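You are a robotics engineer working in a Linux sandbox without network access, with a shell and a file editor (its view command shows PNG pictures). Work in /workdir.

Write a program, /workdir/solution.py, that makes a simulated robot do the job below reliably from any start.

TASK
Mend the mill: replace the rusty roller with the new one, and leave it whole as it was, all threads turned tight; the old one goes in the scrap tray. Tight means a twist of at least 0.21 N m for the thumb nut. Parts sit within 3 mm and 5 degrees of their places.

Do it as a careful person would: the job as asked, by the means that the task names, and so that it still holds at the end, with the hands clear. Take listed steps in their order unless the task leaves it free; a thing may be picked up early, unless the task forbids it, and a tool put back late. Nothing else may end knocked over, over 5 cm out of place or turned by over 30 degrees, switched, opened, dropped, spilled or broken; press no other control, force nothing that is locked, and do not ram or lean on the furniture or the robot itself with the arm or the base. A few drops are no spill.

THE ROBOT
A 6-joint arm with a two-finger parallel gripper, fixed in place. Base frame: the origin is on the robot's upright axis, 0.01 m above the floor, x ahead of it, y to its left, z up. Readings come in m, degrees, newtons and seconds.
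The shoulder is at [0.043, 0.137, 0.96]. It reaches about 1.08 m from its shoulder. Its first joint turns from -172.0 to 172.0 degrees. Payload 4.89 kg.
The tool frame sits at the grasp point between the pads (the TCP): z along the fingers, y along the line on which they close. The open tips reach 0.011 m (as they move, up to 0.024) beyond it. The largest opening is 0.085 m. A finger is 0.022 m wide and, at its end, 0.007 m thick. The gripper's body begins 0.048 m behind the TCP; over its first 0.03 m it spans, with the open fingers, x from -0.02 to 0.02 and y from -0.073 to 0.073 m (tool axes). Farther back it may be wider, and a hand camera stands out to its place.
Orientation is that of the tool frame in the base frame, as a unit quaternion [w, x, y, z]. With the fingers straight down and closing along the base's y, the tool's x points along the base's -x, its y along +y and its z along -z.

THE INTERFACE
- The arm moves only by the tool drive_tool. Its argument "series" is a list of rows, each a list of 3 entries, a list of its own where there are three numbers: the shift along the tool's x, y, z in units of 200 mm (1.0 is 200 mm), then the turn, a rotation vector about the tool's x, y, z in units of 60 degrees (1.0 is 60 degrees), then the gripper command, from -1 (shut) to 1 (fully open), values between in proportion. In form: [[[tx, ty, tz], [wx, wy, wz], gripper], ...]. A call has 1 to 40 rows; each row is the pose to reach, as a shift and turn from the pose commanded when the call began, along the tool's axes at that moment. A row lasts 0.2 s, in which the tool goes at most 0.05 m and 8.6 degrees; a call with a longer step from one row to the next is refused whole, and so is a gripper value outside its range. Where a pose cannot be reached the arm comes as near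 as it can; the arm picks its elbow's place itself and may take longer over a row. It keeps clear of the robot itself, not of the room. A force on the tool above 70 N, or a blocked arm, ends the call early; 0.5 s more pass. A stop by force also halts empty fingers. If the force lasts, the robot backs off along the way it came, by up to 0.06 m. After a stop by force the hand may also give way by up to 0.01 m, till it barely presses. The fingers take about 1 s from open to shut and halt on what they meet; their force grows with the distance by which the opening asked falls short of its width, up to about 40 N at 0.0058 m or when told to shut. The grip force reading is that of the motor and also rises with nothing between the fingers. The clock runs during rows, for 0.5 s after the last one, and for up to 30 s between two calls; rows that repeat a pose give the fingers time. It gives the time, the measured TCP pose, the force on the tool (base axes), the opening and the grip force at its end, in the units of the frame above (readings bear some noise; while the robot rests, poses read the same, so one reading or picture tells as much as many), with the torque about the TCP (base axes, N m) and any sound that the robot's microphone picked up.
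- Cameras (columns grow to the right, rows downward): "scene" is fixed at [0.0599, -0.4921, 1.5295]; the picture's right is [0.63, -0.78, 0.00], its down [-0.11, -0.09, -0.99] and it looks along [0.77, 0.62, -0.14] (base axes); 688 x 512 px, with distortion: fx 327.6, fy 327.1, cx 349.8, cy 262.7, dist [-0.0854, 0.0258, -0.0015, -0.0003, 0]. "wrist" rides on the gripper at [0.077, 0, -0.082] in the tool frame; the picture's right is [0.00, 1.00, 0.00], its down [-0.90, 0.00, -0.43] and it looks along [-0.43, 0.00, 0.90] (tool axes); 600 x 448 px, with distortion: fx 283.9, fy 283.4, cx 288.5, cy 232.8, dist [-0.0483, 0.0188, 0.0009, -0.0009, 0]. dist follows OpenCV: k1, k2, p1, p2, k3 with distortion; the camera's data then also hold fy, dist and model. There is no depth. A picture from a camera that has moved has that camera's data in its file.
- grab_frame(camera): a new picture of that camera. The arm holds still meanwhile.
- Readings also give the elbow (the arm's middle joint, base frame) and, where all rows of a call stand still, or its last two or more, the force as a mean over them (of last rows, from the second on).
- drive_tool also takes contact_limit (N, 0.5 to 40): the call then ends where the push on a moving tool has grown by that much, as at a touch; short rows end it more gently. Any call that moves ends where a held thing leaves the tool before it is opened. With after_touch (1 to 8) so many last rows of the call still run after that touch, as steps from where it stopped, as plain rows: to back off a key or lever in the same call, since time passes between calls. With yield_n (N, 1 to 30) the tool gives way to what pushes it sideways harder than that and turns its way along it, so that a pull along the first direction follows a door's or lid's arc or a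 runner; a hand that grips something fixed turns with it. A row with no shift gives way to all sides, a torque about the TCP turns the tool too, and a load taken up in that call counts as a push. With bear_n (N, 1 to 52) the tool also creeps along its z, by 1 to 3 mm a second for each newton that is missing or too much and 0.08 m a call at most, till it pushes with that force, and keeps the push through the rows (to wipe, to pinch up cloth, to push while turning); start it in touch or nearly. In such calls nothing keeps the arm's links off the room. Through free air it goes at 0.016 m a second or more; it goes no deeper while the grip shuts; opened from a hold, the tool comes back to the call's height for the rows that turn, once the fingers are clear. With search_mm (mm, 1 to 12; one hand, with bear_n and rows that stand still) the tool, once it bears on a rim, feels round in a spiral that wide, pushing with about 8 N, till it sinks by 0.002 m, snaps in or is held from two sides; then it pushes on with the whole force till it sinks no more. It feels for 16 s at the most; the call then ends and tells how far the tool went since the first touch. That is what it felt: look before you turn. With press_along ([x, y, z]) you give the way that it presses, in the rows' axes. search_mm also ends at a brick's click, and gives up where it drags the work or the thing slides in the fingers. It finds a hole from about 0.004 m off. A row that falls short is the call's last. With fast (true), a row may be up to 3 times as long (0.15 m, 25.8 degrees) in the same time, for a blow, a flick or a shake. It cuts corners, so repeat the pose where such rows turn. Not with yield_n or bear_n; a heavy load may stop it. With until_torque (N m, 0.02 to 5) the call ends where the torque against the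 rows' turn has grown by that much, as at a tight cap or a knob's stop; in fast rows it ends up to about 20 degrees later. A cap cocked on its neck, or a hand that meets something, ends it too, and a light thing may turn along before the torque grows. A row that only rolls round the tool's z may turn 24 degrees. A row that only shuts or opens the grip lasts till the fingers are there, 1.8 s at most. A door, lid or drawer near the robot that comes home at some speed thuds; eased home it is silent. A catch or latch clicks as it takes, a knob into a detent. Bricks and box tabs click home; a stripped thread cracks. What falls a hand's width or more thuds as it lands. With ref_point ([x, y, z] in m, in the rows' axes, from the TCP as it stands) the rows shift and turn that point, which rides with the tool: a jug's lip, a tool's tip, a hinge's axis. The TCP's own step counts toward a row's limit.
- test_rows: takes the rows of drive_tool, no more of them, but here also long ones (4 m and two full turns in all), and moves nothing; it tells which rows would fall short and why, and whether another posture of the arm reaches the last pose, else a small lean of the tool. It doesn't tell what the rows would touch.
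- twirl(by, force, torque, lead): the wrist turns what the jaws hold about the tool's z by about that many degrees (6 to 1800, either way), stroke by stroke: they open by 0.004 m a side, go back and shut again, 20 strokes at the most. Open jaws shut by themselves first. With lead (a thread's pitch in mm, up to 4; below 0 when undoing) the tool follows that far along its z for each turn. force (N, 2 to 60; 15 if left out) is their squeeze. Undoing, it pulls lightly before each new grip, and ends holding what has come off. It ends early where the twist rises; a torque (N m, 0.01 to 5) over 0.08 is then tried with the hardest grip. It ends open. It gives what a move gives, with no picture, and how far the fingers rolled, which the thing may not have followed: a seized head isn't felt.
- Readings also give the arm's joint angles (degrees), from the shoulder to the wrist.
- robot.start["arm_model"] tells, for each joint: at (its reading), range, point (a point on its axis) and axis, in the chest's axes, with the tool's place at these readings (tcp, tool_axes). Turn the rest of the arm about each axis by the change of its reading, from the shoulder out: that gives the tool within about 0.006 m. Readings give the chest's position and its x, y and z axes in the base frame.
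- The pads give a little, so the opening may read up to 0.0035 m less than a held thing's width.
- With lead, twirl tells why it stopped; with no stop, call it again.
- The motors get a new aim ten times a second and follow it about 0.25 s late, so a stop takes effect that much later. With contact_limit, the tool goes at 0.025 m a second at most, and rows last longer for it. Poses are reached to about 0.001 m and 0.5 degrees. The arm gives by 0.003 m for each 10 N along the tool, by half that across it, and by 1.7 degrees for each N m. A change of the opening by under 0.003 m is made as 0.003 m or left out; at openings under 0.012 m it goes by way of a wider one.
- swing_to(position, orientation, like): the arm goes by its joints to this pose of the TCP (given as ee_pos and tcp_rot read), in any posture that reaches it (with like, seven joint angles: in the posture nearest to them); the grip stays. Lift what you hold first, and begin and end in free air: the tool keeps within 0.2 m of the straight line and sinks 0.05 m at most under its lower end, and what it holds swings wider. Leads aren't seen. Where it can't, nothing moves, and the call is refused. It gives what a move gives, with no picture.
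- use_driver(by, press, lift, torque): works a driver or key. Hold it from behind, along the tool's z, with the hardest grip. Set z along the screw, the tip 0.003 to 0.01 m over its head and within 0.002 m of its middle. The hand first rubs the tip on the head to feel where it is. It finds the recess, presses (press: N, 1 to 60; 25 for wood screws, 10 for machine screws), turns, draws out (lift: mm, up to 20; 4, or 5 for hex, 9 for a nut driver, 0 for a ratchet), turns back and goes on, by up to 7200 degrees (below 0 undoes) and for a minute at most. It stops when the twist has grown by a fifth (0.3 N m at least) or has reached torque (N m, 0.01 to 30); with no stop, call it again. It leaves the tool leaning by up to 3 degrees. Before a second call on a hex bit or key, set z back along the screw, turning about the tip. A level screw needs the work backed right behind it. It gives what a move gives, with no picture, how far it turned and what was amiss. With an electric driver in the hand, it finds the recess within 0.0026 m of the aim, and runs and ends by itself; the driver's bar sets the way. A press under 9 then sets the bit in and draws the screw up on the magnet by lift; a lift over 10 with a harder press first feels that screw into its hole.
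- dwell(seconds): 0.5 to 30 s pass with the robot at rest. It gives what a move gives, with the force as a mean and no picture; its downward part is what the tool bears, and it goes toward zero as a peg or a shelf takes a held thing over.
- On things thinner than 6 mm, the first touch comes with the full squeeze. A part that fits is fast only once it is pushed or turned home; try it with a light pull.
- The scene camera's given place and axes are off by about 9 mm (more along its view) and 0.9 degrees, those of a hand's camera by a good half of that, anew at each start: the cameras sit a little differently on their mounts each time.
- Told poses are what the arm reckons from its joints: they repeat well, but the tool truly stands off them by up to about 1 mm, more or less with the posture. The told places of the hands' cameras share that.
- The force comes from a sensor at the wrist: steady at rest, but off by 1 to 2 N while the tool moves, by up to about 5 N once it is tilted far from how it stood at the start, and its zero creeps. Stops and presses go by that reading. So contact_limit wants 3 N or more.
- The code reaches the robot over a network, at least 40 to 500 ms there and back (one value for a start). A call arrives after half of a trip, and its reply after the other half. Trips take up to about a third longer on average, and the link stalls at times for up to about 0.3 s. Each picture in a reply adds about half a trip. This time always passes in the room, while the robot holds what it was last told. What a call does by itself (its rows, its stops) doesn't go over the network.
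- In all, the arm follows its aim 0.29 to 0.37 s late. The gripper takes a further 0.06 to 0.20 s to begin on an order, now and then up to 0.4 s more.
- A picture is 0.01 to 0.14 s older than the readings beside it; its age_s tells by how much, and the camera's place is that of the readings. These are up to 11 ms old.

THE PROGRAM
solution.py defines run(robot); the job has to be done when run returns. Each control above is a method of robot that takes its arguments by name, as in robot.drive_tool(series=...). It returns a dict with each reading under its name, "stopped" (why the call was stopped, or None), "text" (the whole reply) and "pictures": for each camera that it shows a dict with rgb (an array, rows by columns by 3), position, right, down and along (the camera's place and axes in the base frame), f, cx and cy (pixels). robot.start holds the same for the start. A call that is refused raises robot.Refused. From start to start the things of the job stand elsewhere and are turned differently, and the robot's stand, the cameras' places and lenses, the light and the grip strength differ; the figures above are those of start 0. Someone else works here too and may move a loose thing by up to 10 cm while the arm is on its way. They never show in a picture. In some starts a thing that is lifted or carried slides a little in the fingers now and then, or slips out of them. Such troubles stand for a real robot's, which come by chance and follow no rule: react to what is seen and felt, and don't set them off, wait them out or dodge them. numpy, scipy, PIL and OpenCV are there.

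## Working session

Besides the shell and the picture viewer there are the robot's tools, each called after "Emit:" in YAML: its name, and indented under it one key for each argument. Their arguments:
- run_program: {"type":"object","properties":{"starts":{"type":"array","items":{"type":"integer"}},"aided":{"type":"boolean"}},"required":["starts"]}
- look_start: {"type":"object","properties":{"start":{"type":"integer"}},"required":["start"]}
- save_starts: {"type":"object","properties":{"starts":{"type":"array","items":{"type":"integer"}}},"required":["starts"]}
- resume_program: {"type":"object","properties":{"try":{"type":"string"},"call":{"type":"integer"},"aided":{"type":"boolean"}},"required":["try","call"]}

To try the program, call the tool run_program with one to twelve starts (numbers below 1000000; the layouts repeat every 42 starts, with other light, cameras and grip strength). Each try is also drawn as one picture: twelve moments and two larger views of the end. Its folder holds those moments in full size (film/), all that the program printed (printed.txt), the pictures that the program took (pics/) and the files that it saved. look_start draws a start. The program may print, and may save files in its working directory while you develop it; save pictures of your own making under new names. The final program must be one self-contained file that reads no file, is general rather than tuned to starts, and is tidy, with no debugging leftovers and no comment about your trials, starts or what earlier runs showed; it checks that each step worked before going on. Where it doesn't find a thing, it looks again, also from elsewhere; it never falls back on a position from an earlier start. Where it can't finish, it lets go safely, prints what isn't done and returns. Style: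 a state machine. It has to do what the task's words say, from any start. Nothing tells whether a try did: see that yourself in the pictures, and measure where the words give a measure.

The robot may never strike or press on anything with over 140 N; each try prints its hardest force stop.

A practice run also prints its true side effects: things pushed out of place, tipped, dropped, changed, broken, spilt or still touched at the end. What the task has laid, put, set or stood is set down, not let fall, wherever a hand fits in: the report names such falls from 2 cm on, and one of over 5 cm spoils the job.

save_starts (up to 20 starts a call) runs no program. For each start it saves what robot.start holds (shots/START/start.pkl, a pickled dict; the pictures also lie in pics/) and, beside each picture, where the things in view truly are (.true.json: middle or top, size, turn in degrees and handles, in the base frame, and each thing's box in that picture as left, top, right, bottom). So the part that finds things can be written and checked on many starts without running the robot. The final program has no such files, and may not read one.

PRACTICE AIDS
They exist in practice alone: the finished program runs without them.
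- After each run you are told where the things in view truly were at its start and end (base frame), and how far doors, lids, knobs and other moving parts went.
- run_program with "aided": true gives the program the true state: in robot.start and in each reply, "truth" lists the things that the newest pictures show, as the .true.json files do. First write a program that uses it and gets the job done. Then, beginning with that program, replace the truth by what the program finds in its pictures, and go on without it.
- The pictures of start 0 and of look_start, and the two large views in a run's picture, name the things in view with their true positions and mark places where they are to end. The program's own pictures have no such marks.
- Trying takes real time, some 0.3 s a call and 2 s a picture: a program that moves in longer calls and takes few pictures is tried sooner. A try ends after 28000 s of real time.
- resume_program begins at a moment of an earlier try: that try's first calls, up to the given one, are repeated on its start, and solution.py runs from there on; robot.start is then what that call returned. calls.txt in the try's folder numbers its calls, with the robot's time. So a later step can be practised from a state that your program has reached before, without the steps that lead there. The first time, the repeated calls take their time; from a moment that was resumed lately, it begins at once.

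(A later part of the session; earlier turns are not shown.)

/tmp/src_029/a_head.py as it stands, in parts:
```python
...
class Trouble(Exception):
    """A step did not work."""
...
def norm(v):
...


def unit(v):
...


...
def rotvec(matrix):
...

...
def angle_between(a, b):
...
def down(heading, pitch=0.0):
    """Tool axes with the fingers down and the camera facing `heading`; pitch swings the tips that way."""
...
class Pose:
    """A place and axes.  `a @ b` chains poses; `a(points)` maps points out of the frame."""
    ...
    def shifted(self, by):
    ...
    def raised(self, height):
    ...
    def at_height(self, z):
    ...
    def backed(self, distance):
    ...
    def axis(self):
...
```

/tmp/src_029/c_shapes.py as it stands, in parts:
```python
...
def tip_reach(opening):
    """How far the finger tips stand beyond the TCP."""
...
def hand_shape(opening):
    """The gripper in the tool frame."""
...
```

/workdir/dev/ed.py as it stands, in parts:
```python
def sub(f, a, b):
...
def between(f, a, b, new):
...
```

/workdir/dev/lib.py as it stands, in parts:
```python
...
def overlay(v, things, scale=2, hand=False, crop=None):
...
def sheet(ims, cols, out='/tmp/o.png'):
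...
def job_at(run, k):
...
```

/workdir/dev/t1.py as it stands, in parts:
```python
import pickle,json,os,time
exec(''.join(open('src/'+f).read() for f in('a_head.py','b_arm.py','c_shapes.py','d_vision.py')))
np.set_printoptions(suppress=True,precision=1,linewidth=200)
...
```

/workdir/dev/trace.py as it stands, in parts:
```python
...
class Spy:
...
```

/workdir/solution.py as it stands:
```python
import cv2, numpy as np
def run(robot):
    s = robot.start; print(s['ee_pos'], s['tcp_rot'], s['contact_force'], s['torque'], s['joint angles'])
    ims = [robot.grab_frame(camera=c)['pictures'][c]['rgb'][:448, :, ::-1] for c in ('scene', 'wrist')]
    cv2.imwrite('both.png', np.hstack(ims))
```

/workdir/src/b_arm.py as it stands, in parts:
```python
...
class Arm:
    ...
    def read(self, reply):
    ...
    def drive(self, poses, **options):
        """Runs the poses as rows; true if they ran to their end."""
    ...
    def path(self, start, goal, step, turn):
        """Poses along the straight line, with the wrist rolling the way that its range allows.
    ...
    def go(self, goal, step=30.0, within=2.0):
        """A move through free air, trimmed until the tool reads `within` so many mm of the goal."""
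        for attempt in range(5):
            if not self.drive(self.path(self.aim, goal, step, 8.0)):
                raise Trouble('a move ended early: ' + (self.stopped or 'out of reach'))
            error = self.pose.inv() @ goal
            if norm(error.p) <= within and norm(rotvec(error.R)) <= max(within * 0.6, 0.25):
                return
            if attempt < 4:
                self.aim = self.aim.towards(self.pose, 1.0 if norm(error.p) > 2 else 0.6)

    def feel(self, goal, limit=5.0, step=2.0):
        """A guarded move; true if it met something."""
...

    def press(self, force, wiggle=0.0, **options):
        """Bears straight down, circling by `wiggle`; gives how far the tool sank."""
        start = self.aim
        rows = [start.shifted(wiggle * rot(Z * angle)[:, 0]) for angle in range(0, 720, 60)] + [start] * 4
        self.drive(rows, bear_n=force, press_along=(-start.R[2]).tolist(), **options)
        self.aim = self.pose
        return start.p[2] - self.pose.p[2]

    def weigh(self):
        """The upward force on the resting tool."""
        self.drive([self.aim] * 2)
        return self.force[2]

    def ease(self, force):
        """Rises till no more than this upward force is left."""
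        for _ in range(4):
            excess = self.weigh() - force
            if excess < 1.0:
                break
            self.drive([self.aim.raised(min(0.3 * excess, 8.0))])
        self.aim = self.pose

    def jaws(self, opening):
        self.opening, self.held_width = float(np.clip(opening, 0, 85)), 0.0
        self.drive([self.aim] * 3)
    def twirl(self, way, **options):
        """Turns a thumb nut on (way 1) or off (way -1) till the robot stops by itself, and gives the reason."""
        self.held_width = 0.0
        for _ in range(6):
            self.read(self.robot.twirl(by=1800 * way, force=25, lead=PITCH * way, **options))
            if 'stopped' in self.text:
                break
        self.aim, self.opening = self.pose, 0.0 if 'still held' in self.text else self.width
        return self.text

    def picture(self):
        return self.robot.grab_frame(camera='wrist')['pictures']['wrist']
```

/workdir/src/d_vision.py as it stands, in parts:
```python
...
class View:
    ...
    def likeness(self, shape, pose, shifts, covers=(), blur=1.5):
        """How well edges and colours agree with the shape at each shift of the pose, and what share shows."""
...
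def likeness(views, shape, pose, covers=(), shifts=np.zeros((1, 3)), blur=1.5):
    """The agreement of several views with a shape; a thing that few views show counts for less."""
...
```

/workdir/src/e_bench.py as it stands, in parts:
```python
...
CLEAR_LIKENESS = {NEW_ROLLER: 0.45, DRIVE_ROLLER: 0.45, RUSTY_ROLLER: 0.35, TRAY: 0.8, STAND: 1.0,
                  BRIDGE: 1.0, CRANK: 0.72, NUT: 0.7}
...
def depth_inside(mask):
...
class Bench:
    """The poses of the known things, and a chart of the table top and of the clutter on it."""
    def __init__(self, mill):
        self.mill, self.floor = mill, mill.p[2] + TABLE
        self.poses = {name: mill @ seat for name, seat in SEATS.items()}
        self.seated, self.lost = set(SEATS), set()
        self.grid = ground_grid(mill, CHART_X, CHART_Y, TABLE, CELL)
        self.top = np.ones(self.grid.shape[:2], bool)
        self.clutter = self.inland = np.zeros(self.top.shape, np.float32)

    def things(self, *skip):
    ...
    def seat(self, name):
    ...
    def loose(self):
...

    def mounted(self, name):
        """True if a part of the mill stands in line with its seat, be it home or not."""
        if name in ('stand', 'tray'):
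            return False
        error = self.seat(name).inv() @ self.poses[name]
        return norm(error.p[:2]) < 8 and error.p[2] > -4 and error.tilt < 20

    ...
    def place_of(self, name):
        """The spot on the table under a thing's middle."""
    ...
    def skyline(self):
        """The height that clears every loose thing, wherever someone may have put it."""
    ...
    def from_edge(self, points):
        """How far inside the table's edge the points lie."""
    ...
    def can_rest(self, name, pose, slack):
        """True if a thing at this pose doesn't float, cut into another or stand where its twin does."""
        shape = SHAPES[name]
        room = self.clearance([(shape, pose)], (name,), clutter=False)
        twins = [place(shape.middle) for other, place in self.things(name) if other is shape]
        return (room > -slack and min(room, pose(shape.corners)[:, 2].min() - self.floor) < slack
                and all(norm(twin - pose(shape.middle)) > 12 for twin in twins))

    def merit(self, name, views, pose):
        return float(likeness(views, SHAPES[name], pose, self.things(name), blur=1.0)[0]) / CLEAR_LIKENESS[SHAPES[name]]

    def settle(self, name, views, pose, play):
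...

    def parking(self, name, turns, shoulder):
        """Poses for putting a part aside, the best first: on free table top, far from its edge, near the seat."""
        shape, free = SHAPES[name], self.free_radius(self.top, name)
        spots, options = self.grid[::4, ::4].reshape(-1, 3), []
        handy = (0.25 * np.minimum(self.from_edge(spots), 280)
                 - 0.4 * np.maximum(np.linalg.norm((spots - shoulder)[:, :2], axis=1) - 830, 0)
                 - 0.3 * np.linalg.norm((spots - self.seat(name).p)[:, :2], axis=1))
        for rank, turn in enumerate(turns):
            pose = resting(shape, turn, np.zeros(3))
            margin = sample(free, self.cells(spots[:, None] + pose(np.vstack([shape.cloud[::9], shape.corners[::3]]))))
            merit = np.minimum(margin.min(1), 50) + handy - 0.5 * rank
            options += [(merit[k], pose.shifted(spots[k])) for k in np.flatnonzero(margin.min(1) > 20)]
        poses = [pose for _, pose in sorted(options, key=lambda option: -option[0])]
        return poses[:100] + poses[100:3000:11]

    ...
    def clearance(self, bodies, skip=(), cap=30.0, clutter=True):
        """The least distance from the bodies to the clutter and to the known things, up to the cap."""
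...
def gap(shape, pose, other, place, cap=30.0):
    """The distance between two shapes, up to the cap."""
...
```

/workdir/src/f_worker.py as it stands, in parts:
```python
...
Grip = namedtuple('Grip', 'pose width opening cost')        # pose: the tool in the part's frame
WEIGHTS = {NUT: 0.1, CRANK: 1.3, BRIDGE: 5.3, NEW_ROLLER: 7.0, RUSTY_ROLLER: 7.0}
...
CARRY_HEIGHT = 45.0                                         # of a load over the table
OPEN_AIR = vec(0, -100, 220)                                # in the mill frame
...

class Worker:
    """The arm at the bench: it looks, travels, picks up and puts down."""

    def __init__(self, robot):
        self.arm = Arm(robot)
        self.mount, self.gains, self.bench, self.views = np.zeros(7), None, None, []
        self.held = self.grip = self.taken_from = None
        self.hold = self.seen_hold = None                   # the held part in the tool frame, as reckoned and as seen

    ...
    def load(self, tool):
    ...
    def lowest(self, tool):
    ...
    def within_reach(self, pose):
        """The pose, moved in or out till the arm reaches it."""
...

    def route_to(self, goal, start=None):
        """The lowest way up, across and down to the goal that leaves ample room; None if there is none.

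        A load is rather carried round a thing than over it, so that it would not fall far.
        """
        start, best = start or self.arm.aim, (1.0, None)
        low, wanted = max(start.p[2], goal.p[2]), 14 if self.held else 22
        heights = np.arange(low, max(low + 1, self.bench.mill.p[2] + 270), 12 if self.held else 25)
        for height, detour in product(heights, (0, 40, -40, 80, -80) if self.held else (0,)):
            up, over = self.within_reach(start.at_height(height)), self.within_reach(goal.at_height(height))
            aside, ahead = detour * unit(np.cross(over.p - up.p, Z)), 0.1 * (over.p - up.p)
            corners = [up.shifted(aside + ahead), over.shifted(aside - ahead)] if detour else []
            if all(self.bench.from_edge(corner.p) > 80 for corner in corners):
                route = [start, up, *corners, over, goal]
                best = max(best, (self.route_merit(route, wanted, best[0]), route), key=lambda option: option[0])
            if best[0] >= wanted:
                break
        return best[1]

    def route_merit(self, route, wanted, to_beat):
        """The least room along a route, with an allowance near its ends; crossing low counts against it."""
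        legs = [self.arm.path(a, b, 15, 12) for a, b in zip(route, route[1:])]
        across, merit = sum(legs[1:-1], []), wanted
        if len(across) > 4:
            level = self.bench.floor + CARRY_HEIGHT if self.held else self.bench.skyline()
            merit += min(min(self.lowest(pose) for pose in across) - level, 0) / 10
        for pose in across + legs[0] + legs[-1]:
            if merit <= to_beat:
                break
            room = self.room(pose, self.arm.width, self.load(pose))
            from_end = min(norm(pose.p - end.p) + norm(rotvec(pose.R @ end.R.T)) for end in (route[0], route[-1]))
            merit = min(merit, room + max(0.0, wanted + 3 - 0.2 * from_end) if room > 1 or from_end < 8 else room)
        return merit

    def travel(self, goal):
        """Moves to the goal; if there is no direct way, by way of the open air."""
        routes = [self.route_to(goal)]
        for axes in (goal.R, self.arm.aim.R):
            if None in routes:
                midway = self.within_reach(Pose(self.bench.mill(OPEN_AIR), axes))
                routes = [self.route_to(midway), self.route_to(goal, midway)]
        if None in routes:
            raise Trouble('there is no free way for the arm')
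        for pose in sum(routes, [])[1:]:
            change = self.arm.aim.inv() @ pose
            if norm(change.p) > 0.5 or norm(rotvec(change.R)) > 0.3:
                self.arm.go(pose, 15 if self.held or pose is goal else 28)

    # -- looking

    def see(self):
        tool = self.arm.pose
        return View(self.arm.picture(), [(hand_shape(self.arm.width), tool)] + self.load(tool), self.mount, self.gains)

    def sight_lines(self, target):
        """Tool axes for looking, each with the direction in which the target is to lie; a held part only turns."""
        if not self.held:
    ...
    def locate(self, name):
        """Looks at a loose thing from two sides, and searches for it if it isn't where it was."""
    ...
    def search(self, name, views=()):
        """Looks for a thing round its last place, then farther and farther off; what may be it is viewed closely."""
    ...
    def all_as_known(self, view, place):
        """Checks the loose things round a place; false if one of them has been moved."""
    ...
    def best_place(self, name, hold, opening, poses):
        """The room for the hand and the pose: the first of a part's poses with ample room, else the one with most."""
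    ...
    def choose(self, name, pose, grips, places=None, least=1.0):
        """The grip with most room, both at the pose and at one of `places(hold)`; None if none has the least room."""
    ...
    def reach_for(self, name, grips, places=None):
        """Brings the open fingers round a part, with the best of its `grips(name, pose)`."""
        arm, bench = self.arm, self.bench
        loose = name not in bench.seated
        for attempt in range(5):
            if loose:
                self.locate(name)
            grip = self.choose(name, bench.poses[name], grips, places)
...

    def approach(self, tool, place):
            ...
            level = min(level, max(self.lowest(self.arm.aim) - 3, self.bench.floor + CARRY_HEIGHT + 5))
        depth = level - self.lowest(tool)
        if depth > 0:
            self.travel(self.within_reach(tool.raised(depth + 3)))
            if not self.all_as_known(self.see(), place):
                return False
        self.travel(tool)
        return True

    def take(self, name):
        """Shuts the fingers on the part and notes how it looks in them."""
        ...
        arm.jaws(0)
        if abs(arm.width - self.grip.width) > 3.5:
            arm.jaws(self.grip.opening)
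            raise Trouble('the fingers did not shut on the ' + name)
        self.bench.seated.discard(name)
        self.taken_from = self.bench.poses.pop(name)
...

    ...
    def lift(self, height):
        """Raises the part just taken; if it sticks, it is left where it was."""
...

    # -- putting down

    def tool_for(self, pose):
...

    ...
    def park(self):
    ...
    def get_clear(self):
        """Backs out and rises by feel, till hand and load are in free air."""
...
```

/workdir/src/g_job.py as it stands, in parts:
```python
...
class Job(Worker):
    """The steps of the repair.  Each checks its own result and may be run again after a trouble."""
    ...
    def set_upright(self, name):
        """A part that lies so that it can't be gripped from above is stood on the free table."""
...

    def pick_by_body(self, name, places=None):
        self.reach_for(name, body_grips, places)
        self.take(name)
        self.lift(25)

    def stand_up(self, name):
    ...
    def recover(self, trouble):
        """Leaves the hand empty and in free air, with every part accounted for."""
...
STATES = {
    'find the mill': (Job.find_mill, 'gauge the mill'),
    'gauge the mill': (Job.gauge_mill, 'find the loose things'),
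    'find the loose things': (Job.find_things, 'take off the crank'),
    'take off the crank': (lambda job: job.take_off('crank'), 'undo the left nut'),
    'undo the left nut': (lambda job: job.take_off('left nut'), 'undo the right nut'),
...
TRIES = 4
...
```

View /tmp/o.png

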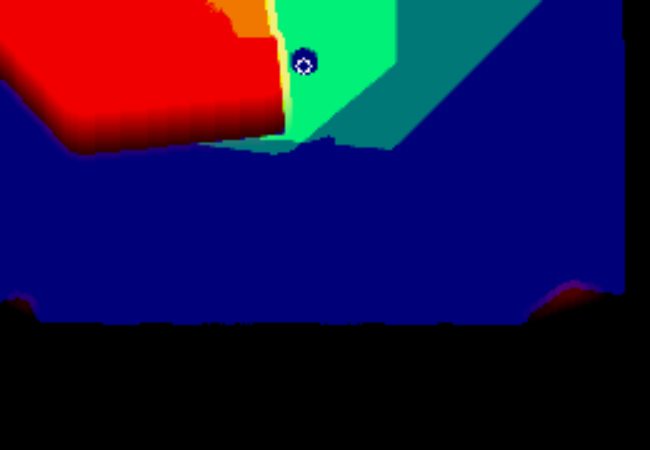

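```bash
cd /workdir && cat > /tmp/e.py <<'E'
exec(open('/workdir/dev/ed.py').read())
sub('b_arm.py', '''            error = self.pose.inv() @ goal
            if norm(error.p) <= within''', '''            if norm(self.force) > max(25.0, borne + 5):
                raise Trouble('the hand has met something')
            error = self.pose.inv() @ goal
            if norm(error.p) <= within''')
sub('b_arm.py', '''        for attempt in range(5):
            if not self.drive(self.path(self.aim, goal, step, 8.0)):''', '''        borne = norm(self.force)
        for attempt in range(5):
            if not self.drive(self.path(self.aim, goal, step, 8.0)):''')
between('f_worker.py', '    def route_to', '    # -- looking', '''    def route_to(self, goal, start=None):
        """The lowest way up, across and down to the goal that leaves ample room; None if there is none.

        A load is rather carried round a thing than over it, so that it would not fall far.
        A slanted hand may begin and end along its own axis.
        """
        start, best = start or self.arm.aim, (1.0, None)
        wanted, step, detours = (14, 12, (0, 40, -40, 80, -80)) if self.held else (22, 25, (0,))
        ends = [[pose] + [pose.backed(100)] * (angle_between(pose.axis, -Z) > 18) for pose in (start, goal)]
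        for first, last in product(*ends):
            low = max(first.p[2], last.p[2])
            for height, detour in product(np.arange(low, max(low + 1, self.bench.mill.p[2] + 270), step), detours):
                up, over = self.within_reach(first.at_height(height)), self.within_reach(last.at_height(height))
                aside, ahead = detour * unit(np.cross(over.p - up.p, Z)), 0.1 * (over.p - up.p)
                corners = [up.shifted(aside + ahead), over.shifted(aside - ahead)] if detour else []
                if all(self.bench.from_edge(corner.p) > 80 for corner in corners):
                    route = [start, first, up, *corners, over, last, goal]
                    best = max(best, (self.route_merit(route, wanted, best[0]), route), key=lambda option: option[0])
                if best[0] >= wanted:
                    return best[1]
        return best[1]

    def route_merit(self, route, wanted, to_beat):
        """The least room along a route, with an allowance near its ends; crossing low counts against it."""
        legs = [self.arm.path(a, b, 15, 12) for a, b in zip(route, route[1:])]
        across, merit = sum(legs[2:-2], []), wanted
        if len(across) > 4:
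            level = self.bench.floor + CARRY_HEIGHT if self.held else self.bench.skyline()
            merit += min(min(self.lowest(pose) for pose in across) - level, 0) / 10
        for pose in sum(legs[:2] + legs[-2:], across):
            if merit <= to_beat:
                break
            room = self.room(pose, self.arm.width, self.load(pose))
            from_end = min(norm(pose.p - end.p) + norm(rotvec(pose.R @ end.R.T)) for end in (route[0], route[-1]))
            if from_end < 8 or room > np.clip(from_end / 8, 1, 5):
                room += max(0.0, wanted + 3 - 0.2 * from_end)
            merit = min(merit, room)
        return merit

    def travel(self, goal):
        """Moves to the goal, by feel where it is narrow; if there is no direct way, by way of the open air."""
        arm, routes = self.arm, [self.route_to(goal)]
        for axes in (goal.R, arm.aim.R):
            if None in routes:
                midway = self.within_reach(Pose(self.bench.mill(OPEN_AIR), axes))
                routes = [self.route_to(midway), self.route_to(goal, midway)]
        if None in routes:
            raise Trouble('there is no free way for the arm')
        for pose in sum(routes, [])[1:]:
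            change = arm.aim.inv() @ pose
            if norm(change.p) > 0.5 or norm(rotvec(change.R)) > 0.3:
                narrow = any(self.room(tool, arm.width) < 5 for tool in arm.path(arm.aim, pose, 15, 12))
                if narrow and arm.feel(pose, limit=10, step=5):
                    raise Trouble('the hand has met something')
                arm.go(pose, 15 if self.held or pose is goal else 28)

''')
sub('f_worker.py', '''class Worker:''', '''def tip_touches(name, pose):
    """The shut finger tips just over the middle of a lying part."""
    cloud, middle = pose(SHAPES[name].cloud), pose(SHAPES[name].cloud.mean(0))
    apart = np.linalg.norm((cloud - middle)[:, :2], axis=1)
    top = cloud[np.argmax(cloud[:, 2] - 0.3 * apart)]
    top = vec(*middle[:2], top[2]) if name in STUDS else top
    return [Grip(pose.inv() @ Pose(top + Z * (3 + abs(pitch) / 6), down(heading, pitch)).backed(tip_reach(0)),
                 0, 0, abs(pitch) / 10) for heading in range(0, 360, 30) for pitch in (0, 15, -15, 30, -30, 50)]


class Worker:''')
sub('f_worker.py', '''    # -- putting down
''', '''    def draw_out(self, name):
        """Slides a part that the fingers can't get round towards the open table, with the shut tips on its top."""
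        arm, bench, shape = self.arm, self.bench, SHAPES[name]
        for other in bench.loose():
            if gap(shape, bench.poses[name], SHAPES[other], bench.poses[other]) < 30:
                self.locate(other)
        pose, spot = bench.poses[name], bench.place_of(name)

        def merit(shift):
            rooms = [bench.clearance([(shape, pose.shifted(share * shift))], (name,)) for share in (0.15, 0.5, 1)]
            return 4 * min(rooms) + sum(rooms) + bench.handiness(spot + shift, arm.kin.origin)

        shift = max((60 * rot(Z * angle)[:, 0] for angle in range(0, 360, 15)), key=merit)
        self.reach_for(name, tip_touches, lambda hold: [pose.shifted(shift)])
        arm.feel(arm.aim.raised(-12), limit=4)
        start = arm.aim
        arm.bear([start] * 5 + arm.path(start, start.shifted(shift), 3, 2), 5 + 2 * WEIGHTS[shape])
        bench.poses[name] = pose.shifted(shift)
        arm.go(arm.pose.raised(15), 5)
        self.get_clear()
        self.search(name)

    # -- putting down
''')
between('b_arm.py', '    def press(self', '    def weigh', '''    def bear(self, poses, force, **options):
        """Runs the poses while bearing straight down."""
        self.drive(poses, bear_n=force, press_along=(-self.aim.R[2]).tolist(), **options)
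        self.aim = self.pose

    def press(self, force, wiggle=0.0, **options):
        """Bears down on the spot, circling by `wiggle`; gives how far the tool sank."""
        start = self.aim
        self.bear([start.shifted(wiggle * rot(Z * a)[:, 0]) for a in range(0, 720, 60)] + [start] * 4, force, **options)
        return start.p[2] - self.pose.p[2]

''')
sub('e_bench.py', '''        handy = (0.25 * np.minimum(self.from_edge(spots), 280)
                 - 0.4 * np.maximum(np.linalg.norm((spots - shoulder)[:, :2], axis=1) - 830, 0)
                 - 0.3 * np.linalg.norm((spots - self.seat(name).p)[:, :2], axis=1))
''', '''        handy = self.handiness(spots, shoulder) - 0.3 * np.linalg.norm((spots - self.seat(name).p)[:, :2], axis=1)
''')
sub('e_bench.py', '''    def parking(self''', '''    def handiness(self, spots, shoulder):
        """How much spots on the table are worth for being far from its edge and in easy reach."""
        reach = np.linalg.norm((spots - shoulder)[..., :2], axis=-1)
        return 0.25 * np.minimum(self.from_edge(spots), 280) - 0.4 * np.maximum(reach - 830, 0)

    def parking(self''')
sub('g_job.py', '''        for _ in range(4):
            if self.choose(name, self.bench.poses[name], plain_grips) or self.bench.mounted(name):
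                break
            self.reach_for(name, slanted_grips)
            self.take(name)
            self.lift(25)
            self.park()
            self.search(name)
''', '''        for _ in range(6):
            pose = self.bench.poses[name]
            if self.choose(name, pose, plain_grips) or self.bench.mounted(name):
                break
            if self.choose(name, pose, slanted_grips):
                self.reach_for(name, slanted_grips)
                self.take(name)
                self.lift(25)
                self.park()
                self.search(name)
            else:
                self.draw_out(name)
''')
sub('g_job.py', '''    def pick_by_body(self, name, places=None):
''', '''    def pick_by_body(self, name, places=None):
        pose = self.bench.poses[name]
        if pose.tilt > 20 and not self.choose(name, pose, body_grips):
            self.draw_out(name)
''')
E
python /tmp/e.py; cat > dev/res.py <<'E'

# ---- resume: rebuild the job from a saved view
import base64, zlib
def run(robot):
    job = Job(Spy(robot)); d = pickle.loads(zlib.decompress(base64.b64decode(STATE)))
    b = job.bench = Bench(Pose(*d['mill'])); b.poses = {n: Pose(*p) for n, p in d['poses'].items()}; b.seated = d['seated']
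    b.top = np.unpackbits(d['top'])[:b.top.size].reshape(b.top.shape) > 0; b.clutter = np.float32(d['clutter']) * 2
    hull = np.zeros(b.top.shape, np.uint8); cv2.fillConvexPoly(hull, cv2.convexHull(cv2.findNonZero(np.uint8(b.top))), 1); b.inland = depth_inside(hull)
    job.mount, job.gains = d['mount'], d['gains']
    state, troubles = FIRST, []
    try:
        while state != LAST and len(troubles) < TRIES:
            step, following = STATES[state]
            try:
                if troubles: job.recover(troubles[-1])
                step(job); state, troubles = following, []
            except (Trouble, robot.Refused) as trouble:
                print('Trouble in "%s": %s' % (state, trouble)); troubles.append(trouble)
    except Exception: print(traceback.format_exc()[-600:])
E
cat > rs <<'E'
#!/bin/bash
# rs RUN VIEW FIRST LAST: build a resume program, print the call number of that view
cd /workdir; python - "$@" <<'P'
import sys, pickle, zlib, base64, re
run, k, first, last = sys.argv[1:5]; d = pickle.load(open('runs/%s/v%03d.pkl' % (run, int(k)), 'rb')); d.pop('pic')
open('/tmp/state.py', 'w').write('\nSTATE = %r\nFIRST, LAST = %r, %r\n' % (base64.b64encode(zlib.compress(pickle.dumps(d))), first, last))
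print('held', d['held'], 'calls', sorted({int(l.split()[0]) for l in open('runs/%s/log.txt' % run) if re.match(r' *\d+ +\d+s p%s ' % k, l)}))
P
./mk.sh "/tmp/state.py dev/res.py"
E
chmod +x rs; W=120 ./lg '030_start47' '==|!!' | tail -12 | head -6;  W=120 ./lg '030_start30' '==|!!' | sed -n 9,14p; W=120 ./lg '030_start44' '==|!!' | tail -6 | head -2
```

```text
337 p68 == scrap the rusty roller
402 p83 == gather the parts
402 p83 == fit the new roller
461 p94 == put on the bridge
516 p104 == tighten the left nut
564 p118 !! Trouble('the hand has no room at the left nut')
159 p24 !! Slipped('dropped')
172 p28 == take off the bridge
246 p45 !! Trouble('the hand has no room at the bridge')
246 p45 == take off the bridge
246 p45 == put on
258 p49 !! Trouble('the hand has no room at the bridge')
588 p106 == tighten the right nut
594 p108 !! Trouble('the hand has no room at the right nut')
```

```bash
cd /workdir && ./rs 030_start47 118 'tighten the left nut' 'seat the bushes'
```

```text
held None calls [564]
2128 solution.py
```

Emit:
resume_program:
  try: "030_start47"
  call: 564

```text
start 47: the program ran to its end; ended at 5416 s after 1408 calls; force stops 0; side effects: mill bridge is still touched; picture: runs/032_start47/film.png
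truly, at the start (base frame, m): drive roller middle [0.23, 0.754, 0.84], turned 10.0 degrees; roller middle [0.194, 0.723, 0.829], turned -5.0 degrees; roller middle [0.422, 0.782, 0.814], turned -46.0 degrees; bridge plate middle [0.229, 0.737, 0.881], turned -5.0 degrees; bronze bush middle [0.23, 0.754, 0.886], turned -5.0 degrees; bronze bush middle [0.194, 0.723, 0.886], turned -5.0 degrees; bronze bush middle [0.261, 0.717, 0.886], turned -5.0 degrees; mill crank middle [0.238, 0.714, 0.935], turned -80.0 degrees; thumb nut middle [0.141, 0.744, 0.894], turned -5.0 degrees; thumb nut middle [0.317, 0.729, 0.894], turned -5.0 degrees; rusty roller middle [0.261, 0.717, 0.829], turned -5.0 degrees; scrap tray top [0.614, 0.76, 0.75], turned 9.0 degrees
truly, at the end (base frame, m): drive roller middle [0.23, 0.754, 0.84], turned 10.0 degrees; roller middle [0.194, 0.723, 0.829], turned -5.0 degrees; roller middle [0.262, 0.717, 0.829], turned 55.0 degrees; bridge plate middle [0.229, 0.737, 0.881], turned -5.0 degrees; thumb nut middle [0.281, 0.862, 0.753], turned -119.0 degrees; rusty roller middle [0.613, 0.761, 0.775], turned -168.0 degrees; scrap tray top [0.614, 0.76, 0.75], turned 9.0 degrees; scrap tray middle [0.614, 0.76, 0.761], turned 9.0 degrees; leaflet middle [-0.072, 0.992, 0.879], turned -20.0 degrees
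Trouble in "tighten the left nut": the hand has no room at the left nut
Trouble in "tighten the left nut": the hand has no room at the left nut
Trouble in "tighten the left nut": the fingers do not get round the left nut
Trouble in "tighten the left nut": the fingers did not shut on the left nut
```

```bash
cd /workdir; W=140 ./lg '032*' '.' | grep -v "choose.*None" | head -24; ./rs 030_start30 45 'take off the bridge' 'clear the tray'
```

```text
# 032_start47
0 p0 == tighten the left nut
8 p2 merit left nut 2 [-129.4 29.8 -128.3] y-175.6 t0.0 0.63
16 p4 merit left nut 2 [-129.4 29.7 -128.3] y-175.2 t0.0 0.56
22 p6 find left nut [4] -> ([-129.5 30. -128.3] y-173.2 t0.0 0.68) (3s cpu)
22 p6 find left nut [4] [20] -> ([-129.6 30. -128.3] y-175.5 t0.0 0.66) (4s cpu)
30 p8 find left nut [6] [1] -> ([-129.5 29.7 -128.3] y-176.7 t0.0 0.56) 
36 p10 find left nut [6] -> ([-129.8 29.9 -128.3] y-175.3 t0.0 0.67) (4s cpu)
36 p10 find left nut [6] [20] -> ([-129.8 29.9 -128.3] y-175.4 t0.0 0.67) (5s cpu)
44 p12 find left nut [8] [1] -> ([-129.5 29.7 -128.3] y-176.7 t0.0 0.58) 
50 p14 find left nut [6] -> ([-129.8 29.8 -128.3] y-174.3 t0.0 0.69) (3s cpu)
57 p16 find left nut [8] [1] -> ([-129.4 29.7 -128.3] y-176.9 t0.0 0.58) 
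57 p16 choose left nut [-129.4 29.7 -128.3] y-176.9 t0.0 . . -> grip(h178 l-15 o0) 
61 p17 unmoved crank . -> False 
61 p17 merit left nut 1 [-129.7 29.5 -128.3] y-176.6 t0.0 0.41
61 p17 unmoved left nut . -> False 
61 p17 merit right nut 1 [39.9 129.8 -128.3] y-108.0 t0.0 0.00
61 p17 unmoved right nut . -> False 
69 p19 merit crank 2 [54.5 328. -122.3] y162.1 t90.0 0.68
76 p21 merit left nut 2 [-129.7 29.8 -128.3] y-178.6 t0.0 0.63
84 p23 merit right nut 2 [41.2 128.9 -128.3] y-111.1 t0.0 0.98
84 p23 all_as_known . [96.4 777.5 788.9] -> True 
88 p24 merit left nut 1 [-129.5 29.8 -128.3] y-177.1 t0.0 0.41
88 p24 unmoved left nut . -> False 
held None calls [246]
2128 solution.py
```

Emit:
resume_program:
  try: "030_start30"
  call: 246

```text
start 30: the program ran to its end; ended at 1001 s after 0 calls; force stops 0; side effects: none; picture: runs/033_start30/film.png
truly, at the start (base frame, m): drive roller middle [0.083, 0.707, 0.837], turned 9.0 degrees; roller middle [0.046, 0.676, 0.826], turned -6.0 degrees; roller middle [0.259, 0.759, 0.811], turned -170.0 degrees; bridge plate middle [0.081, 0.69, 0.878], turned -6.0 degrees; bronze bush middle [0.083, 0.707, 0.883], turned -6.0 degrees; bronze bush middle [0.046, 0.676, 0.883], turned -6.0 degrees; bronze bush middle [0.113, 0.669, 0.883], turned -6.0 degrees; mill crank middle [0.089, 0.666, 0.932], turned -81.0 degrees; thumb nut middle [-0.006, 0.699, 0.891], turned -6.0 degrees; thumb nut middle [0.169, 0.681, 0.891], turned -6.0 degrees; rusty roller middle [0.113, 0.669, 0.826], turned -6.0 degrees; scrap tray top [0.461, 0.716, 0.747], turned -11.0 degrees
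truly, at the end (base frame, m): drive roller middle [0.083, 0.707, 0.837], turned 9.0 degrees; roller middle [0.046, 0.676, 0.826], turned -6.0 degrees; roller middle [0.259, 0.759, 0.811], turned -170.0 degrees; bridge plate middle [0.101, 0.858, 0.76], turned 10.0 degrees; bronze bush middle [0.104, 0.842, 0.754], turned 9.0 degrees; bronze bush middle [0.065, 0.869, 0.754], turned 7.0 degrees; bronze bush middle [0.132, 0.88, 0.754], turned 10.0 degrees; mill crank middle [0.121, 0.813, 0.773], turned -176.0 degrees; thumb nut middle [-0.09, 0.779, 0.75], turned 148.0 degrees; thumb nut middle [0.349, 0.733, 0.75], turned 96.0 degrees; rusty roller middle [0.113, 0.669, 0.826], turned -6.0 degrees; scrap tray top [0.461, 0.716, 0.747], turned -11.0 degrees; leaflet middle [-0.139, 0.99, 0.876], turned 0.0 degrees
```

```bash
cd /workdir; W=125 ./lg '032*' 'touch|!!|\*\*|find .*\[1\]|-> grip.*o0\)|sight' | awk '{k=$3; if (k!=p) print; p=k}' | head -50; tail -1 runs/032*/log.txt
```

```text
30 p8 find left nut [6] [1] -> ([-129.5 29.7 -128.3] y-176.7 t0.0 0.56) 
57 p16 choose left nut [-129.4 29.7 -128.3] y-176.9 t0.0 . . -> grip(h178 l-15 o0) 
109 p30 find left nut [6] [1] -> ([-129.5 29.6 -128.3] y-177.4 t0.0 0.56) 
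122 p34 choose left nut [-129.3 29.7 -128.3] y-175.6 t0.0 . . -> grip(h179 l-15 o0) 
174 p48 find left nut [6] [1] -> ([-129.5 29.7 -128.3] y-176.0 t0.0 0.60) 
174 p48 choose left nut [-129.5 29.7 -128.3] y-176.0 t0.0 . . -> grip(h179 l-15 o0) 
231 p59 find left nut [4] [1] -> ([-129.9 29.8 -128.3] y-176.1 t0.0 0.68) 
284 p75 choose left nut [-129.5 29.5 -128.3] y-175.0 t0.0 . . -> grip(h-180 l-15 o0) 
376 p97 find left nut [4] [1] -> ([-129.7 29.7 -128.3] y-176.7 t0.0 0.69) 
456 p121 choose left nut [-129.6 29.8 -128.3] y-176.3 t0.0 . . -> grip(h179 l-15 o0) 
488 p130 find left nut [6] [1] -> ([-129.6 29.7 -128.3] y-177.3 t0.0 0.60) 
546 p147 choose left nut [-129.6 29.7 -128.3] y-174.0 t0.0 . . -> grip(h-179 l-15 o0) 
597 p161 find left nut [6] [1] -> ([-129.6 29.7 -128.3] y-175.8 t0.0 0.60) 
597 p161 choose left nut [-129.6 29.7 -128.3] y-175.8 t0.0 . . -> grip(h179 l-15 o0) 
655 p172 find left nut [4] [1] -> ([-130. 29.8 -128.3] y-175.5 t0.0 0.70) 
707 p188 choose left nut [-129.5 29.6 -128.3] y-176.5 t0.0 . . -> grip(h179 l-15 o0) 
758 p198 find left nut [4] [1] -> ([-129.9 29.8 -128.3] y-177.7 t0.0 0.66) 
810 p214 choose left nut [-129.6 29.7 -128.3] y-175.3 t0.0 . . -> grip(h180 l-15 o0) 
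941 p245 find left nut [4] [1] -> ([-129.8 29.8 -128.3] y-177.2 t0.0 0.68) 
1019 p269 choose left nut [-129.6 29.7 -128.3] y-176.1 t0.0 . . -> grip(h179 l-15 o0) 
1070 p283 find left nut [6] [1] -> ([-129.5 29.8 -128.3] y-174.9 t0.0 0.57) 
1096 p291 choose left nut [-129.6 29.7 -128.3] y-174.7 t0.0 . . -> grip(h-180 l-15 o0) 
1148 p305 find left nut [6] [1] -> ([-129.6 29.6 -128.3] y-175.9 t0.0 0.59) 
1174 p313 choose left nut [-129.4 29.7 -128.3] y-174.7 t0.0 . . -> grip(h-180 l-15 o0) 
1223 p322 find left nut [4] [1] -> ([-129.9 29.7 -128.3] y-177.1 t0.0 0.68) 
1240 p328 !! Trouble('the hand has no room at the left nut')
1258 p334 find left nut [6] [1] -> ([60.5 64.3 -120.1] y89.0 t84.2 0.99) 
1264 p336 !! Trouble('the hand has no room at the left nut')
1309 p347 touch [58.3 76.3 -79.9] y89.7 t3.0 short 21.6 F [-1.3 1.3 0.4]
1345 p353 !! Trouble('the fingers do not get round the left nut')
1379 p363 find left nut [6] [1] -> ([68.9 63.5 -119.6] y89.4 t87.6 0.99) 
1408 p368 !! Trouble('the fingers did not shut on the left nut')
1408 5416s p368  !! Trouble('the fingers did not shut on the left nut')
```

```bash
cd /workdir && W=125 ./lg '032*' '.' | sed -n '/^88 p24 unmoved/,/^109/p' | head; sed -n '88,100p' runs/032*/calls.txt | tr '\n' ';'; cat > /tmp/v.py <<'E'
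exec(open('/workdir/dev/lib.py').read())
ims = []
for k in (24, 21, 333, 334):
    v = load('032_start47', k); b = v.bench; p = b.poses['left nut'] if k < 300 else load('032_start47', 336).bench.poses['left nut']
    ims.append(overlay(v, [(NUT, p)], 1.5, crop=(p.p, 100)))
sheet(ims, 4)
j, v = job_at('032_start47', 24); b = j.bench; pose = b.poses['left nut']
g = j.choose('left nut', pose, tip_touches); print(b.mill.inv()((pose @ g.pose)(Z * tip_reach(0))), j.best_place('left nut', g.pose.inv(), 0, [pose])[0])
E
python /tmp/v.py
```

```text
88 p24 unmoved left nut . -> False 
96 p26 merit left nut 2 [-129.7 29.6 -128.3] y-177.3 t0.0 0.56
102 p28 find left nut [4] -> ([-118.8 406.7 -120.5] y175.5 t85.2 0.33) (3s cpu)
102 p28 find left nut [4] [20] -> ([-129.8 29.9 -128.3] y-173.8 t0.0 0.68) (5s cpu)
109 p30 find left nut [6] [1] -> ([-129.5 29.6 -128.3] y-177.4 t0.0 0.56) 
88 286.7 s grab_frame;89 297.1 s drive_tool;90 299.0 s drive_tool;91 302.2 s drive_tool;92 303.7 s drive_tool;93 305.1 s drive_tool;94 308.1 s drive_tool;95 309.4 s drive_tool;96 373.6 s twirl;97 440.0 s twirl;98 505.2 s twirl;99 523.9 s twirl;100 525.5 s drive_tool;[-129.52   29.78 -115.8 ] 6.897069931030273
```

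View /tmp/o.png

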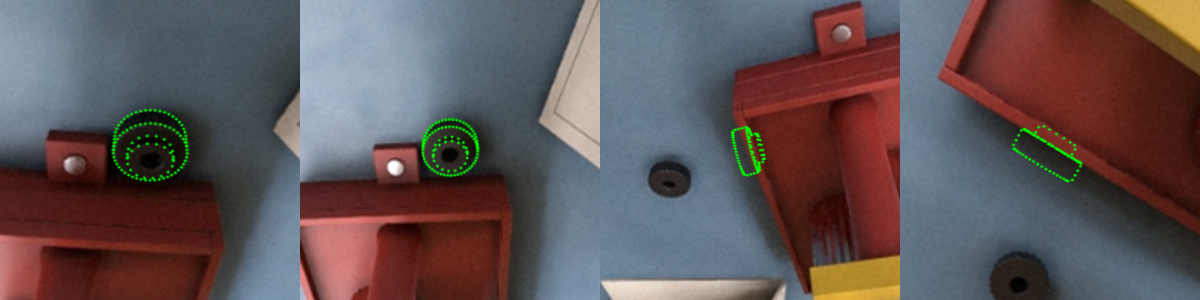

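```bash
cd /workdir && W=125 ./lg '032*' '.' | sed -n '/^174 p48 choose/,/^231/p' | head -20; cat > /tmp/v.py <<'E'
exec(open('/workdir/dev/lib.py').read())
j, v = job_at('032_start47', 24); b = j.bench; pose = b.poses['left nut']; b.inland = depth_inside(b.top)
g = j.choose('left nut', pose, tip_touches); tool = pose @ g.pose
print(b.mill.inv()(tool(hand_shape(0).corners))[:, 2].min(), b.mill.inv()(pose(NUT.corners))[:, 2].max(), b.floor, b.mill.p)
for k in range(49, 60): w = load('032_start47', k); print(k, b.mill.inv()(w.tool.p), w.d['width'], b.mill.inv()(w.bench.poses['left nut'].p))
E
python /tmp/v.py
```

```text
174 p48 choose left nut [-129.5 29.7 -128.3] y-176.0 t0.0 . . -> grip(h179 l-15 o0) 
178 p49 unmoved crank . -> False 
178 p49 merit left nut 1 [-129.7 29.4 -128.3] y-175.3 t0.0 0.39
178 p49 unmoved left nut . -> False 
178 p49 merit right nut 1 [41.2 128.7 -128.3] y-102.0 t0.0 0.00
178 p49 unmoved right nut . -> False 
186 p51 merit crank 2 [54.8 327.8 -122.2] y161.9 t89.9 0.70
193 p53 merit left nut 2 [-129.7 29.8 -128.3] y-176.6 t0.0 0.69
200 p55 merit right nut 2 [41.2 128.9 -128.3] y-102.9 t0.0 1.08
200 p55 all_as_known . [96.3 777.4 788.9] -> True 
225 p57 find left nut [2] -> ([-97.3 361.4 -128.3] y-0.2 t0.0 0.24) (2s cpu)
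225 p57 find left nut [2] [17] -> ([-133.9 30.2 -128.3] y5.9 t0.0 0.80) (3s cpu)
231 p59 find left nut [4] [1] -> ([-129.9 29.8 -128.3] y-176.1 t0.0 0.68) 
-118.64700562236874 -121.29999602638975 746.3174354121331 [228.83 736.95 881.62]
49 [-146.95   28.08  -34.62] 0.0 [-129.5    29.65 -128.3 ]
50 [ -4.59 240.83  13.48] 85.1 [-129.5    29.65 -128.3 ]
51 [ 91.47 182.97  98.88] 85.1 [-129.5    29.65 -128.3 ]
52 [-162.69   65.67  -12.02] 85.1 [-129.5    29.65 -128.3 ]
53 [-149.74   30.25   19.58] 85.1 [-129.5    29.65 -128.3 ]
54 [ 83.66 119.08  28.18] 85.1 [-129.68   29.85 -128.3 ]
55 [ 43.15 128.07 -14.92] 85.1 [-129.68   29.85 -128.3 ]
56 [-156.41   40.22   99.28] 85.1 [-188.51   40.31 -128.3 ]
57 [-308.22   36.21   55.68] 85.1 [-188.51   40.31 -128.3 ]
58 [-180.7   -12.74    6.88] 85.1 [-188.51   40.31 -128.3 ]
59 [-183.64   31.17  -12.42] 85.1 [-188.51   40.31 -128.3 ]
```

```bash
cd /workdir && cat > /tmp/v.py <<'E'
exec(open('/workdir/dev/lib.py').read())
import re
for f in sorted(glob.glob('runs/02[6-9]*/log.txt') + glob.glob('runs/030*/log.txt')):
    run = f.split('/')[1]; out = {0: [], 90: [], 180: []}
    for l in open(f):
        m = re.search(r'p(\d+) +merit (\w+ nut) 2 .* ([\d.]+)$', l)
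        if m and os.path.exists('runs/%s/v%03d.pkl' % (run, int(m[1]))):
            d = pickle.load(open('runs/%s/v%03d.pkl' % (run, int(m[1])), 'rb'))
            if m[2] in d['poses'] and d['poses'][m[2]][0][2] < d['mill'][0][2] - 50: out[int(round(Pose(*d['poses'][m[2]]).tilt / 90) * 90)].append(float(m[3]))
    if out[90] or out[180]: print(run, {k: (min(v), max(v)) for k, v in out.items() if v})
E
python /tmp/v.py
```

```text
026_start12 {0: (0.0, 0.54), 180: (0.68, 0.73)}
027_start12 {0: (0.0, 0.58), 90: (0.98, 0.98), 180: (0.0, 0.9)}
027_start23 {90: (0.46, 0.92), 180: (0.84, 0.84)}
027_start28 {90: (0.55, 0.55)}
028_start28 {90: (0.74, 0.74), 180: (0.81, 0.89)}
029_start23 {0: (0.92, 0.99), 90: (1.02, 1.02), 180: (0.87, 1.01)}
030_start44 {0: (0.83, 1.08), 180: (0.88, 0.93)}
030_start45 {0: (0.0, 1.04), 90: (0.89, 0.89), 180: (0.88, 0.88)}
030_start46 {0: (0.87, 1.17), 90: (0.93, 0.93), 180: (0.98, 0.98)}
030_start47 {90: (0.59, 0.68), 180: (0.51, 0.54)}
```

```bash
cd /workdir && cat > /tmp/e.py <<'E'
exec(open('/workdir/dev/ed.py').read())
sub('f_worker.py', '''        depth = level - self.lowest(tool)
        if depth > 0:
            self.travel(self.within_reach(tool.raised(depth + 3)))
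            if not self.all_as_known(self.see(), place):
                return False
''', '''        depth, opening = level - self.lowest(tool), self.arm.opening
        if depth > 0:
            self.travel(self.within_reach(tool.raised(depth + 3)))
            if not self.all_as_known(self.see(), place):
                return False
        if self.arm.opening != opening:
            self.arm.jaws(opening)
''')
sub('f_worker.py', '''        if abs(arm.width - self.grip.width) > 3.5:
            arm.jaws''', '''        if abs(arm.width - self.grip.width) > 3.5:
            if arm.width < 3 and name not in self.bench.seated:
                self.bench.disprove(name)
            arm.jaws''')
sub('e_bench.py', '''        self.seated, self.lost = set(SEATS), set()
''', '''        self.seated, self.lost, self.phantoms = set(SEATS), set(), []
''')
sub('e_bench.py', '''    def mounted(self''', '''    def disprove(self, name):
        """Notes that a thing isn't where it seemed to be."""
        self.lost.add(name)
        self.phantoms.append((SHAPES[name], self.poses[name]))

    def mounted(self''')
sub('e_bench.py', "for other, place in self.things(name) if other is shape]", "for other, place in self.things(name) + self.phantoms if other is shape]")
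sub('e_bench.py', '''        return float(likeness(views, SHAPES[name], pose, self.things(name), blur=1.0)[0]) / CLEAR_LIKENESS[SHAPES[name]]
''', '''        shape = SHAPES[name]
        faint = shape is NUT and pose.tilt > 135        # its hub then shows dark on dark
        clear = CLEAR_LIKENESS[shape] * (0.85 if faint else 1.0)
        return float(likeness(views, shape, pose, self.things(name), blur=1.0)[0]) / clear
''')
E
python /tmp/e.py; ./rs 030_start47 118 'tighten the left nut' 'tighten the right nut'
```

```text
held None calls [564]
2140 solution.py
```

Emit:
resume_program:
  try: "030_start47"
  call: 564

```text
start 47: the program ran to its end; ended at 2419 s after 233 calls; force stops 0; side effects: none; picture: runs/034_start47/film.png
truly, at the start (base frame, m): drive roller middle [0.23, 0.754, 0.84], turned 10.0 degrees; roller middle [0.194, 0.723, 0.829], turned -5.0 degrees; roller middle [0.422, 0.782, 0.814], turned -46.0 degrees; bridge plate middle [0.229, 0.737, 0.881], turned -5.0 degrees; bronze bush middle [0.23, 0.754, 0.886], turned -5.0 degrees; bronze bush middle [0.194, 0.723, 0.886], turned -5.0 degrees; bronze bush middle [0.261, 0.717, 0.886], turned -5.0 degrees; mill crank middle [0.238, 0.714, 0.935], turned -80.0 degrees; thumb nut middle [0.141, 0.744, 0.894], turned -5.0 degrees; thumb nut middle [0.317, 0.729, 0.894], turned -5.0 degrees; rusty roller middle [0.261, 0.717, 0.829], turned -5.0 degrees; scrap tray top [0.614, 0.76, 0.75], turned 9.0 degrees
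truly, at the end (base frame, m): drive roller middle [0.23, 0.754, 0.84], turned 10.0 degrees; roller middle [0.194, 0.723, 0.829], turned -5.0 degrees; roller middle [0.262, 0.717, 0.829], turned 55.0 degrees; bridge plate middle [0.229, 0.737, 0.881], turned -5.0 degrees; bronze bush middle [0.231, 0.754, 0.886], turned -5.0 degrees; bronze bush middle [0.194, 0.723, 0.886], turned -5.0 degrees; bronze bush middle [0.262, 0.717, 0.887], turned -5.0 degrees; mill crank middle [0.26, 1.039, 0.759], turned 158.0 degrees; thumb nut middle [0.141, 0.744, 0.894], turned 24.0 degrees; thumb nut middle [0.281, 0.862, 0.753], turned -119.0 degrees; rusty roller middle [0.613, 0.761, 0.775], turned -168.0 degrees; scrap tray top [0.614, 0.76, 0.75], turned 9.0 degrees; leaflet middle [-0.071, 0.989, 0.879], turned -20.0 degrees
```

```bash
cd /workdir; W=125 ./lg '034*' 'touch|!!|\*\*|find .*\[1\]' | head -12; ./rs 030_start30 45 'x' 'y'; cat >> solution.py <<'E'
STATES['x'] = (lambda job: job.set_upright('bridge'), 'y')
E
```

```text
# 034_start47
50 p10 touch [-135.5 29.1 -95.6] y-174.9 t15.1 short 9.1 F [-1.3 0.3 -0.1]
68 p14 find left nut [4] [1] -> ([-147.8 36.1 -128.3] y-175.3 t0.0 1.14) 
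108 p21 touch [-195.4 -61. -109.1] y151.2 t40.2 short 8.2 F [-0.9 -1.2 -0.2]
124 p25 find left nut [4] [1] -> ([-182.9 -73.4 -119.8] y-48.3 t88.2 0.99) 
161 p32 touch [-191.5 -64.1 -109.9] y-28.1 t60.5 short 8.3 F [0.1 -1.6 -0.8]
177 p36 find left nut [4] [1] -> ([-179.5 -70.8 -128.3] y0.3 t0.0 1.13) 
218 p42 touch [-88.1 0.1 38.4] y-96.0 t0.3 short 7.6 F [-1.6 0.2 0.3]
held None calls [246]
2140 solution.py
```

Emit:
resume_program:
  try: "030_start30"
  call: 246

```text
start 30: the program ran to its end; ended at 1831 s after 337 calls; force stops 0; side effects: none; picture: runs/035_start30/film.png
truly, at the start (base frame, m): drive roller middle [0.083, 0.707, 0.837], turned 9.0 degrees; roller middle [0.046, 0.676, 0.826], turned -6.0 degrees; roller middle [0.259, 0.759, 0.811], turned -170.0 degrees; bridge plate middle [0.081, 0.69, 0.878], turned -6.0 degrees; bronze bush middle [0.083, 0.707, 0.883], turned -6.0 degrees; bronze bush middle [0.046, 0.676, 0.883], turned -6.0 degrees; bronze bush middle [0.113, 0.669, 0.883], turned -6.0 degrees; mill crank middle [0.089, 0.666, 0.932], turned -81.0 degrees; thumb nut middle [-0.006, 0.699, 0.891], turned -6.0 degrees; thumb nut middle [0.169, 0.681, 0.891], turned -6.0 degrees; rusty roller middle [0.113, 0.669, 0.826], turned -6.0 degrees; scrap tray top [0.461, 0.716, 0.747], turned -11.0 degrees
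truly, at the end (base frame, m): drive roller middle [0.083, 0.707, 0.837], turned 9.0 degrees; roller middle [0.046, 0.676, 0.826], turned -6.0 degrees; roller middle [0.259, 0.759, 0.811], turned -170.0 degrees; bridge plate middle [-0.21, 0.707, 0.749], turned 96.0 degrees; bronze bush middle [-0.226, 0.705, 0.754], turned 96.0 degrees; bronze bush middle [-0.189, 0.675, 0.754], turned 98.0 degrees; bronze bush middle [-0.197, 0.743, 0.754], turned 96.0 degrees; mill crank middle [0.122, 0.812, 0.773], turned -174.0 degrees; thumb nut middle [-0.09, 0.779, 0.75], turned 148.0 degrees; thumb nut middle [0.349, 0.733, 0.75], turned 96.0 degrees; rusty roller middle [0.113, 0.669, 0.826], turned -6.0 degrees; scrap tray top [0.461, 0.716, 0.747], turned -11.0 degrees; leaflet middle [-0.139, 0.99, 0.876], turned 0.0 degrees
```

```bash
cd /workdir; W=125 ./lg '035*' 'touch|!!|\*\*|find .*\[1\]' | head -14; ./rs 030_start44 108 'x' 'y'; cat >> solution.py <<'E'
STATES['x'] = (lambda job: job.set_upright('right nut'), 'y')
E
```

```text
# 035_start30
17 p6 find crank [6] [1] -> ([74.2 136. -132.4] y-169.9 t15.8 1.07) (8s cpu)
48 p12 touch [-0.3 172.4 -89.] y-144.0 t0.1 short 9.4 F [1. -0.2 0.6]
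65 p16 find bridge [4] [1] -> ([-50.4 150.2 -119.3] y15.6 t0.0 1.19) (8s cpu)
104 p26 touch [-53.6 152.2 -89.2] y-144.0 t0.1 short 9.2 F [0.2 0.3 0.5]
121 p30 find bridge [4] [1] -> ([-1.2 171.6 -119.3] y15.3 t0.0 1.23) (7s cpu)
168 p40 touch [-3.8 173.6 -89.2] y-174.2 t0.2 short 9.2 F [0.7 0.4 1.3]
185 p44 find bridge [4] [1] -> ([54.9 178.8 -119.3] y15.3 t0.0 1.24) (9s cpu)
218 p52 touch [52.3 181.1 -89.3] y-174.2 t0.2 short 9.1 F [0.2 -0.1 0.7]
234 p56 find bridge [4] [1] -> ([99.5 212.8 -119.3] y15.4 t0.0 1.24) (9s cpu)
266 p63 touch [-167.2 118.3 -25.5] y-119.1 t59.9 short 8.1 F [1. 0.7 -3.]
283 p67 find bridge [4] [1] -> ([-162.7 126.4 -30.3] y-174.2 t90.0 0.99) (7s cpu)
321 p74 touch [-266.5 -9. -92.7] y-108.2 t64.2 short 8.2 F [-2.1 3.4 -1.9]
337 p78 find bridge [4] [1] -> ([-291.1 -11.9 -129.3] y101.9 t0.0 1.01) (7s cpu)
held None calls [594]
2140 solution.py
```

```bash
cd /workdir && cat > /tmp/e.py <<'E'
exec(open('/workdir/dev/ed.py').read())
sub('f_worker.py', '''    def draw_out(self, name):
        """Slides a part that the fingers can't get round towards the open table, with the shut tips on its top."""
''', '''    def draw_out(self, name, grips):
        """Slides a part to where one of the grips has room, with the shut finger tips on its top."""
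''')
sub('f_worker.py', '''        shift = max((60 * rot(Z * angle)[:, 0] for angle in range(0, 360, 15)), key=merit)
''', '''        shifts = [length * rot(Z * angle)[:, 0] for length in (60, 110) for angle in range(0, 360, 15)]
        shifts = sorted(shifts, key=merit, reverse=True)[:12]
        shift = next((s for s in shifts if self.choose(name, pose.shifted(s), grips, least=4)), shifts[0])
''')
sub('f_worker.py', "for share in (0.15, 0.5, 1)]", "for share in (0.1, 0.3, 0.6, 1)]")
sub('f_worker.py', "arm.path(start, start.shifted(shift), 3, 2)", "arm.path(start, start.shifted(shift), 3.5, 2)")
sub('g_job.py', '''            else:
                self.draw_out(name)
''', '''            else:
                self.draw_out(name, slanted_grips)
''')
sub('g_job.py', '''            self.draw_out(name)
''', '''            self.draw_out(name, body_grips)
''')
E
python /tmp/e.py; awk 'length > 120 {print FILENAME": "FNR": "length}' src/*.py; ./rs 030_start44 108 'x' 'y'; cat >> solution.py <<'E'
STATES['x'] = (lambda job: job.set_upright('right nut'), 'y')
E
```

```text
held None calls [594]
2142 solution.py
```

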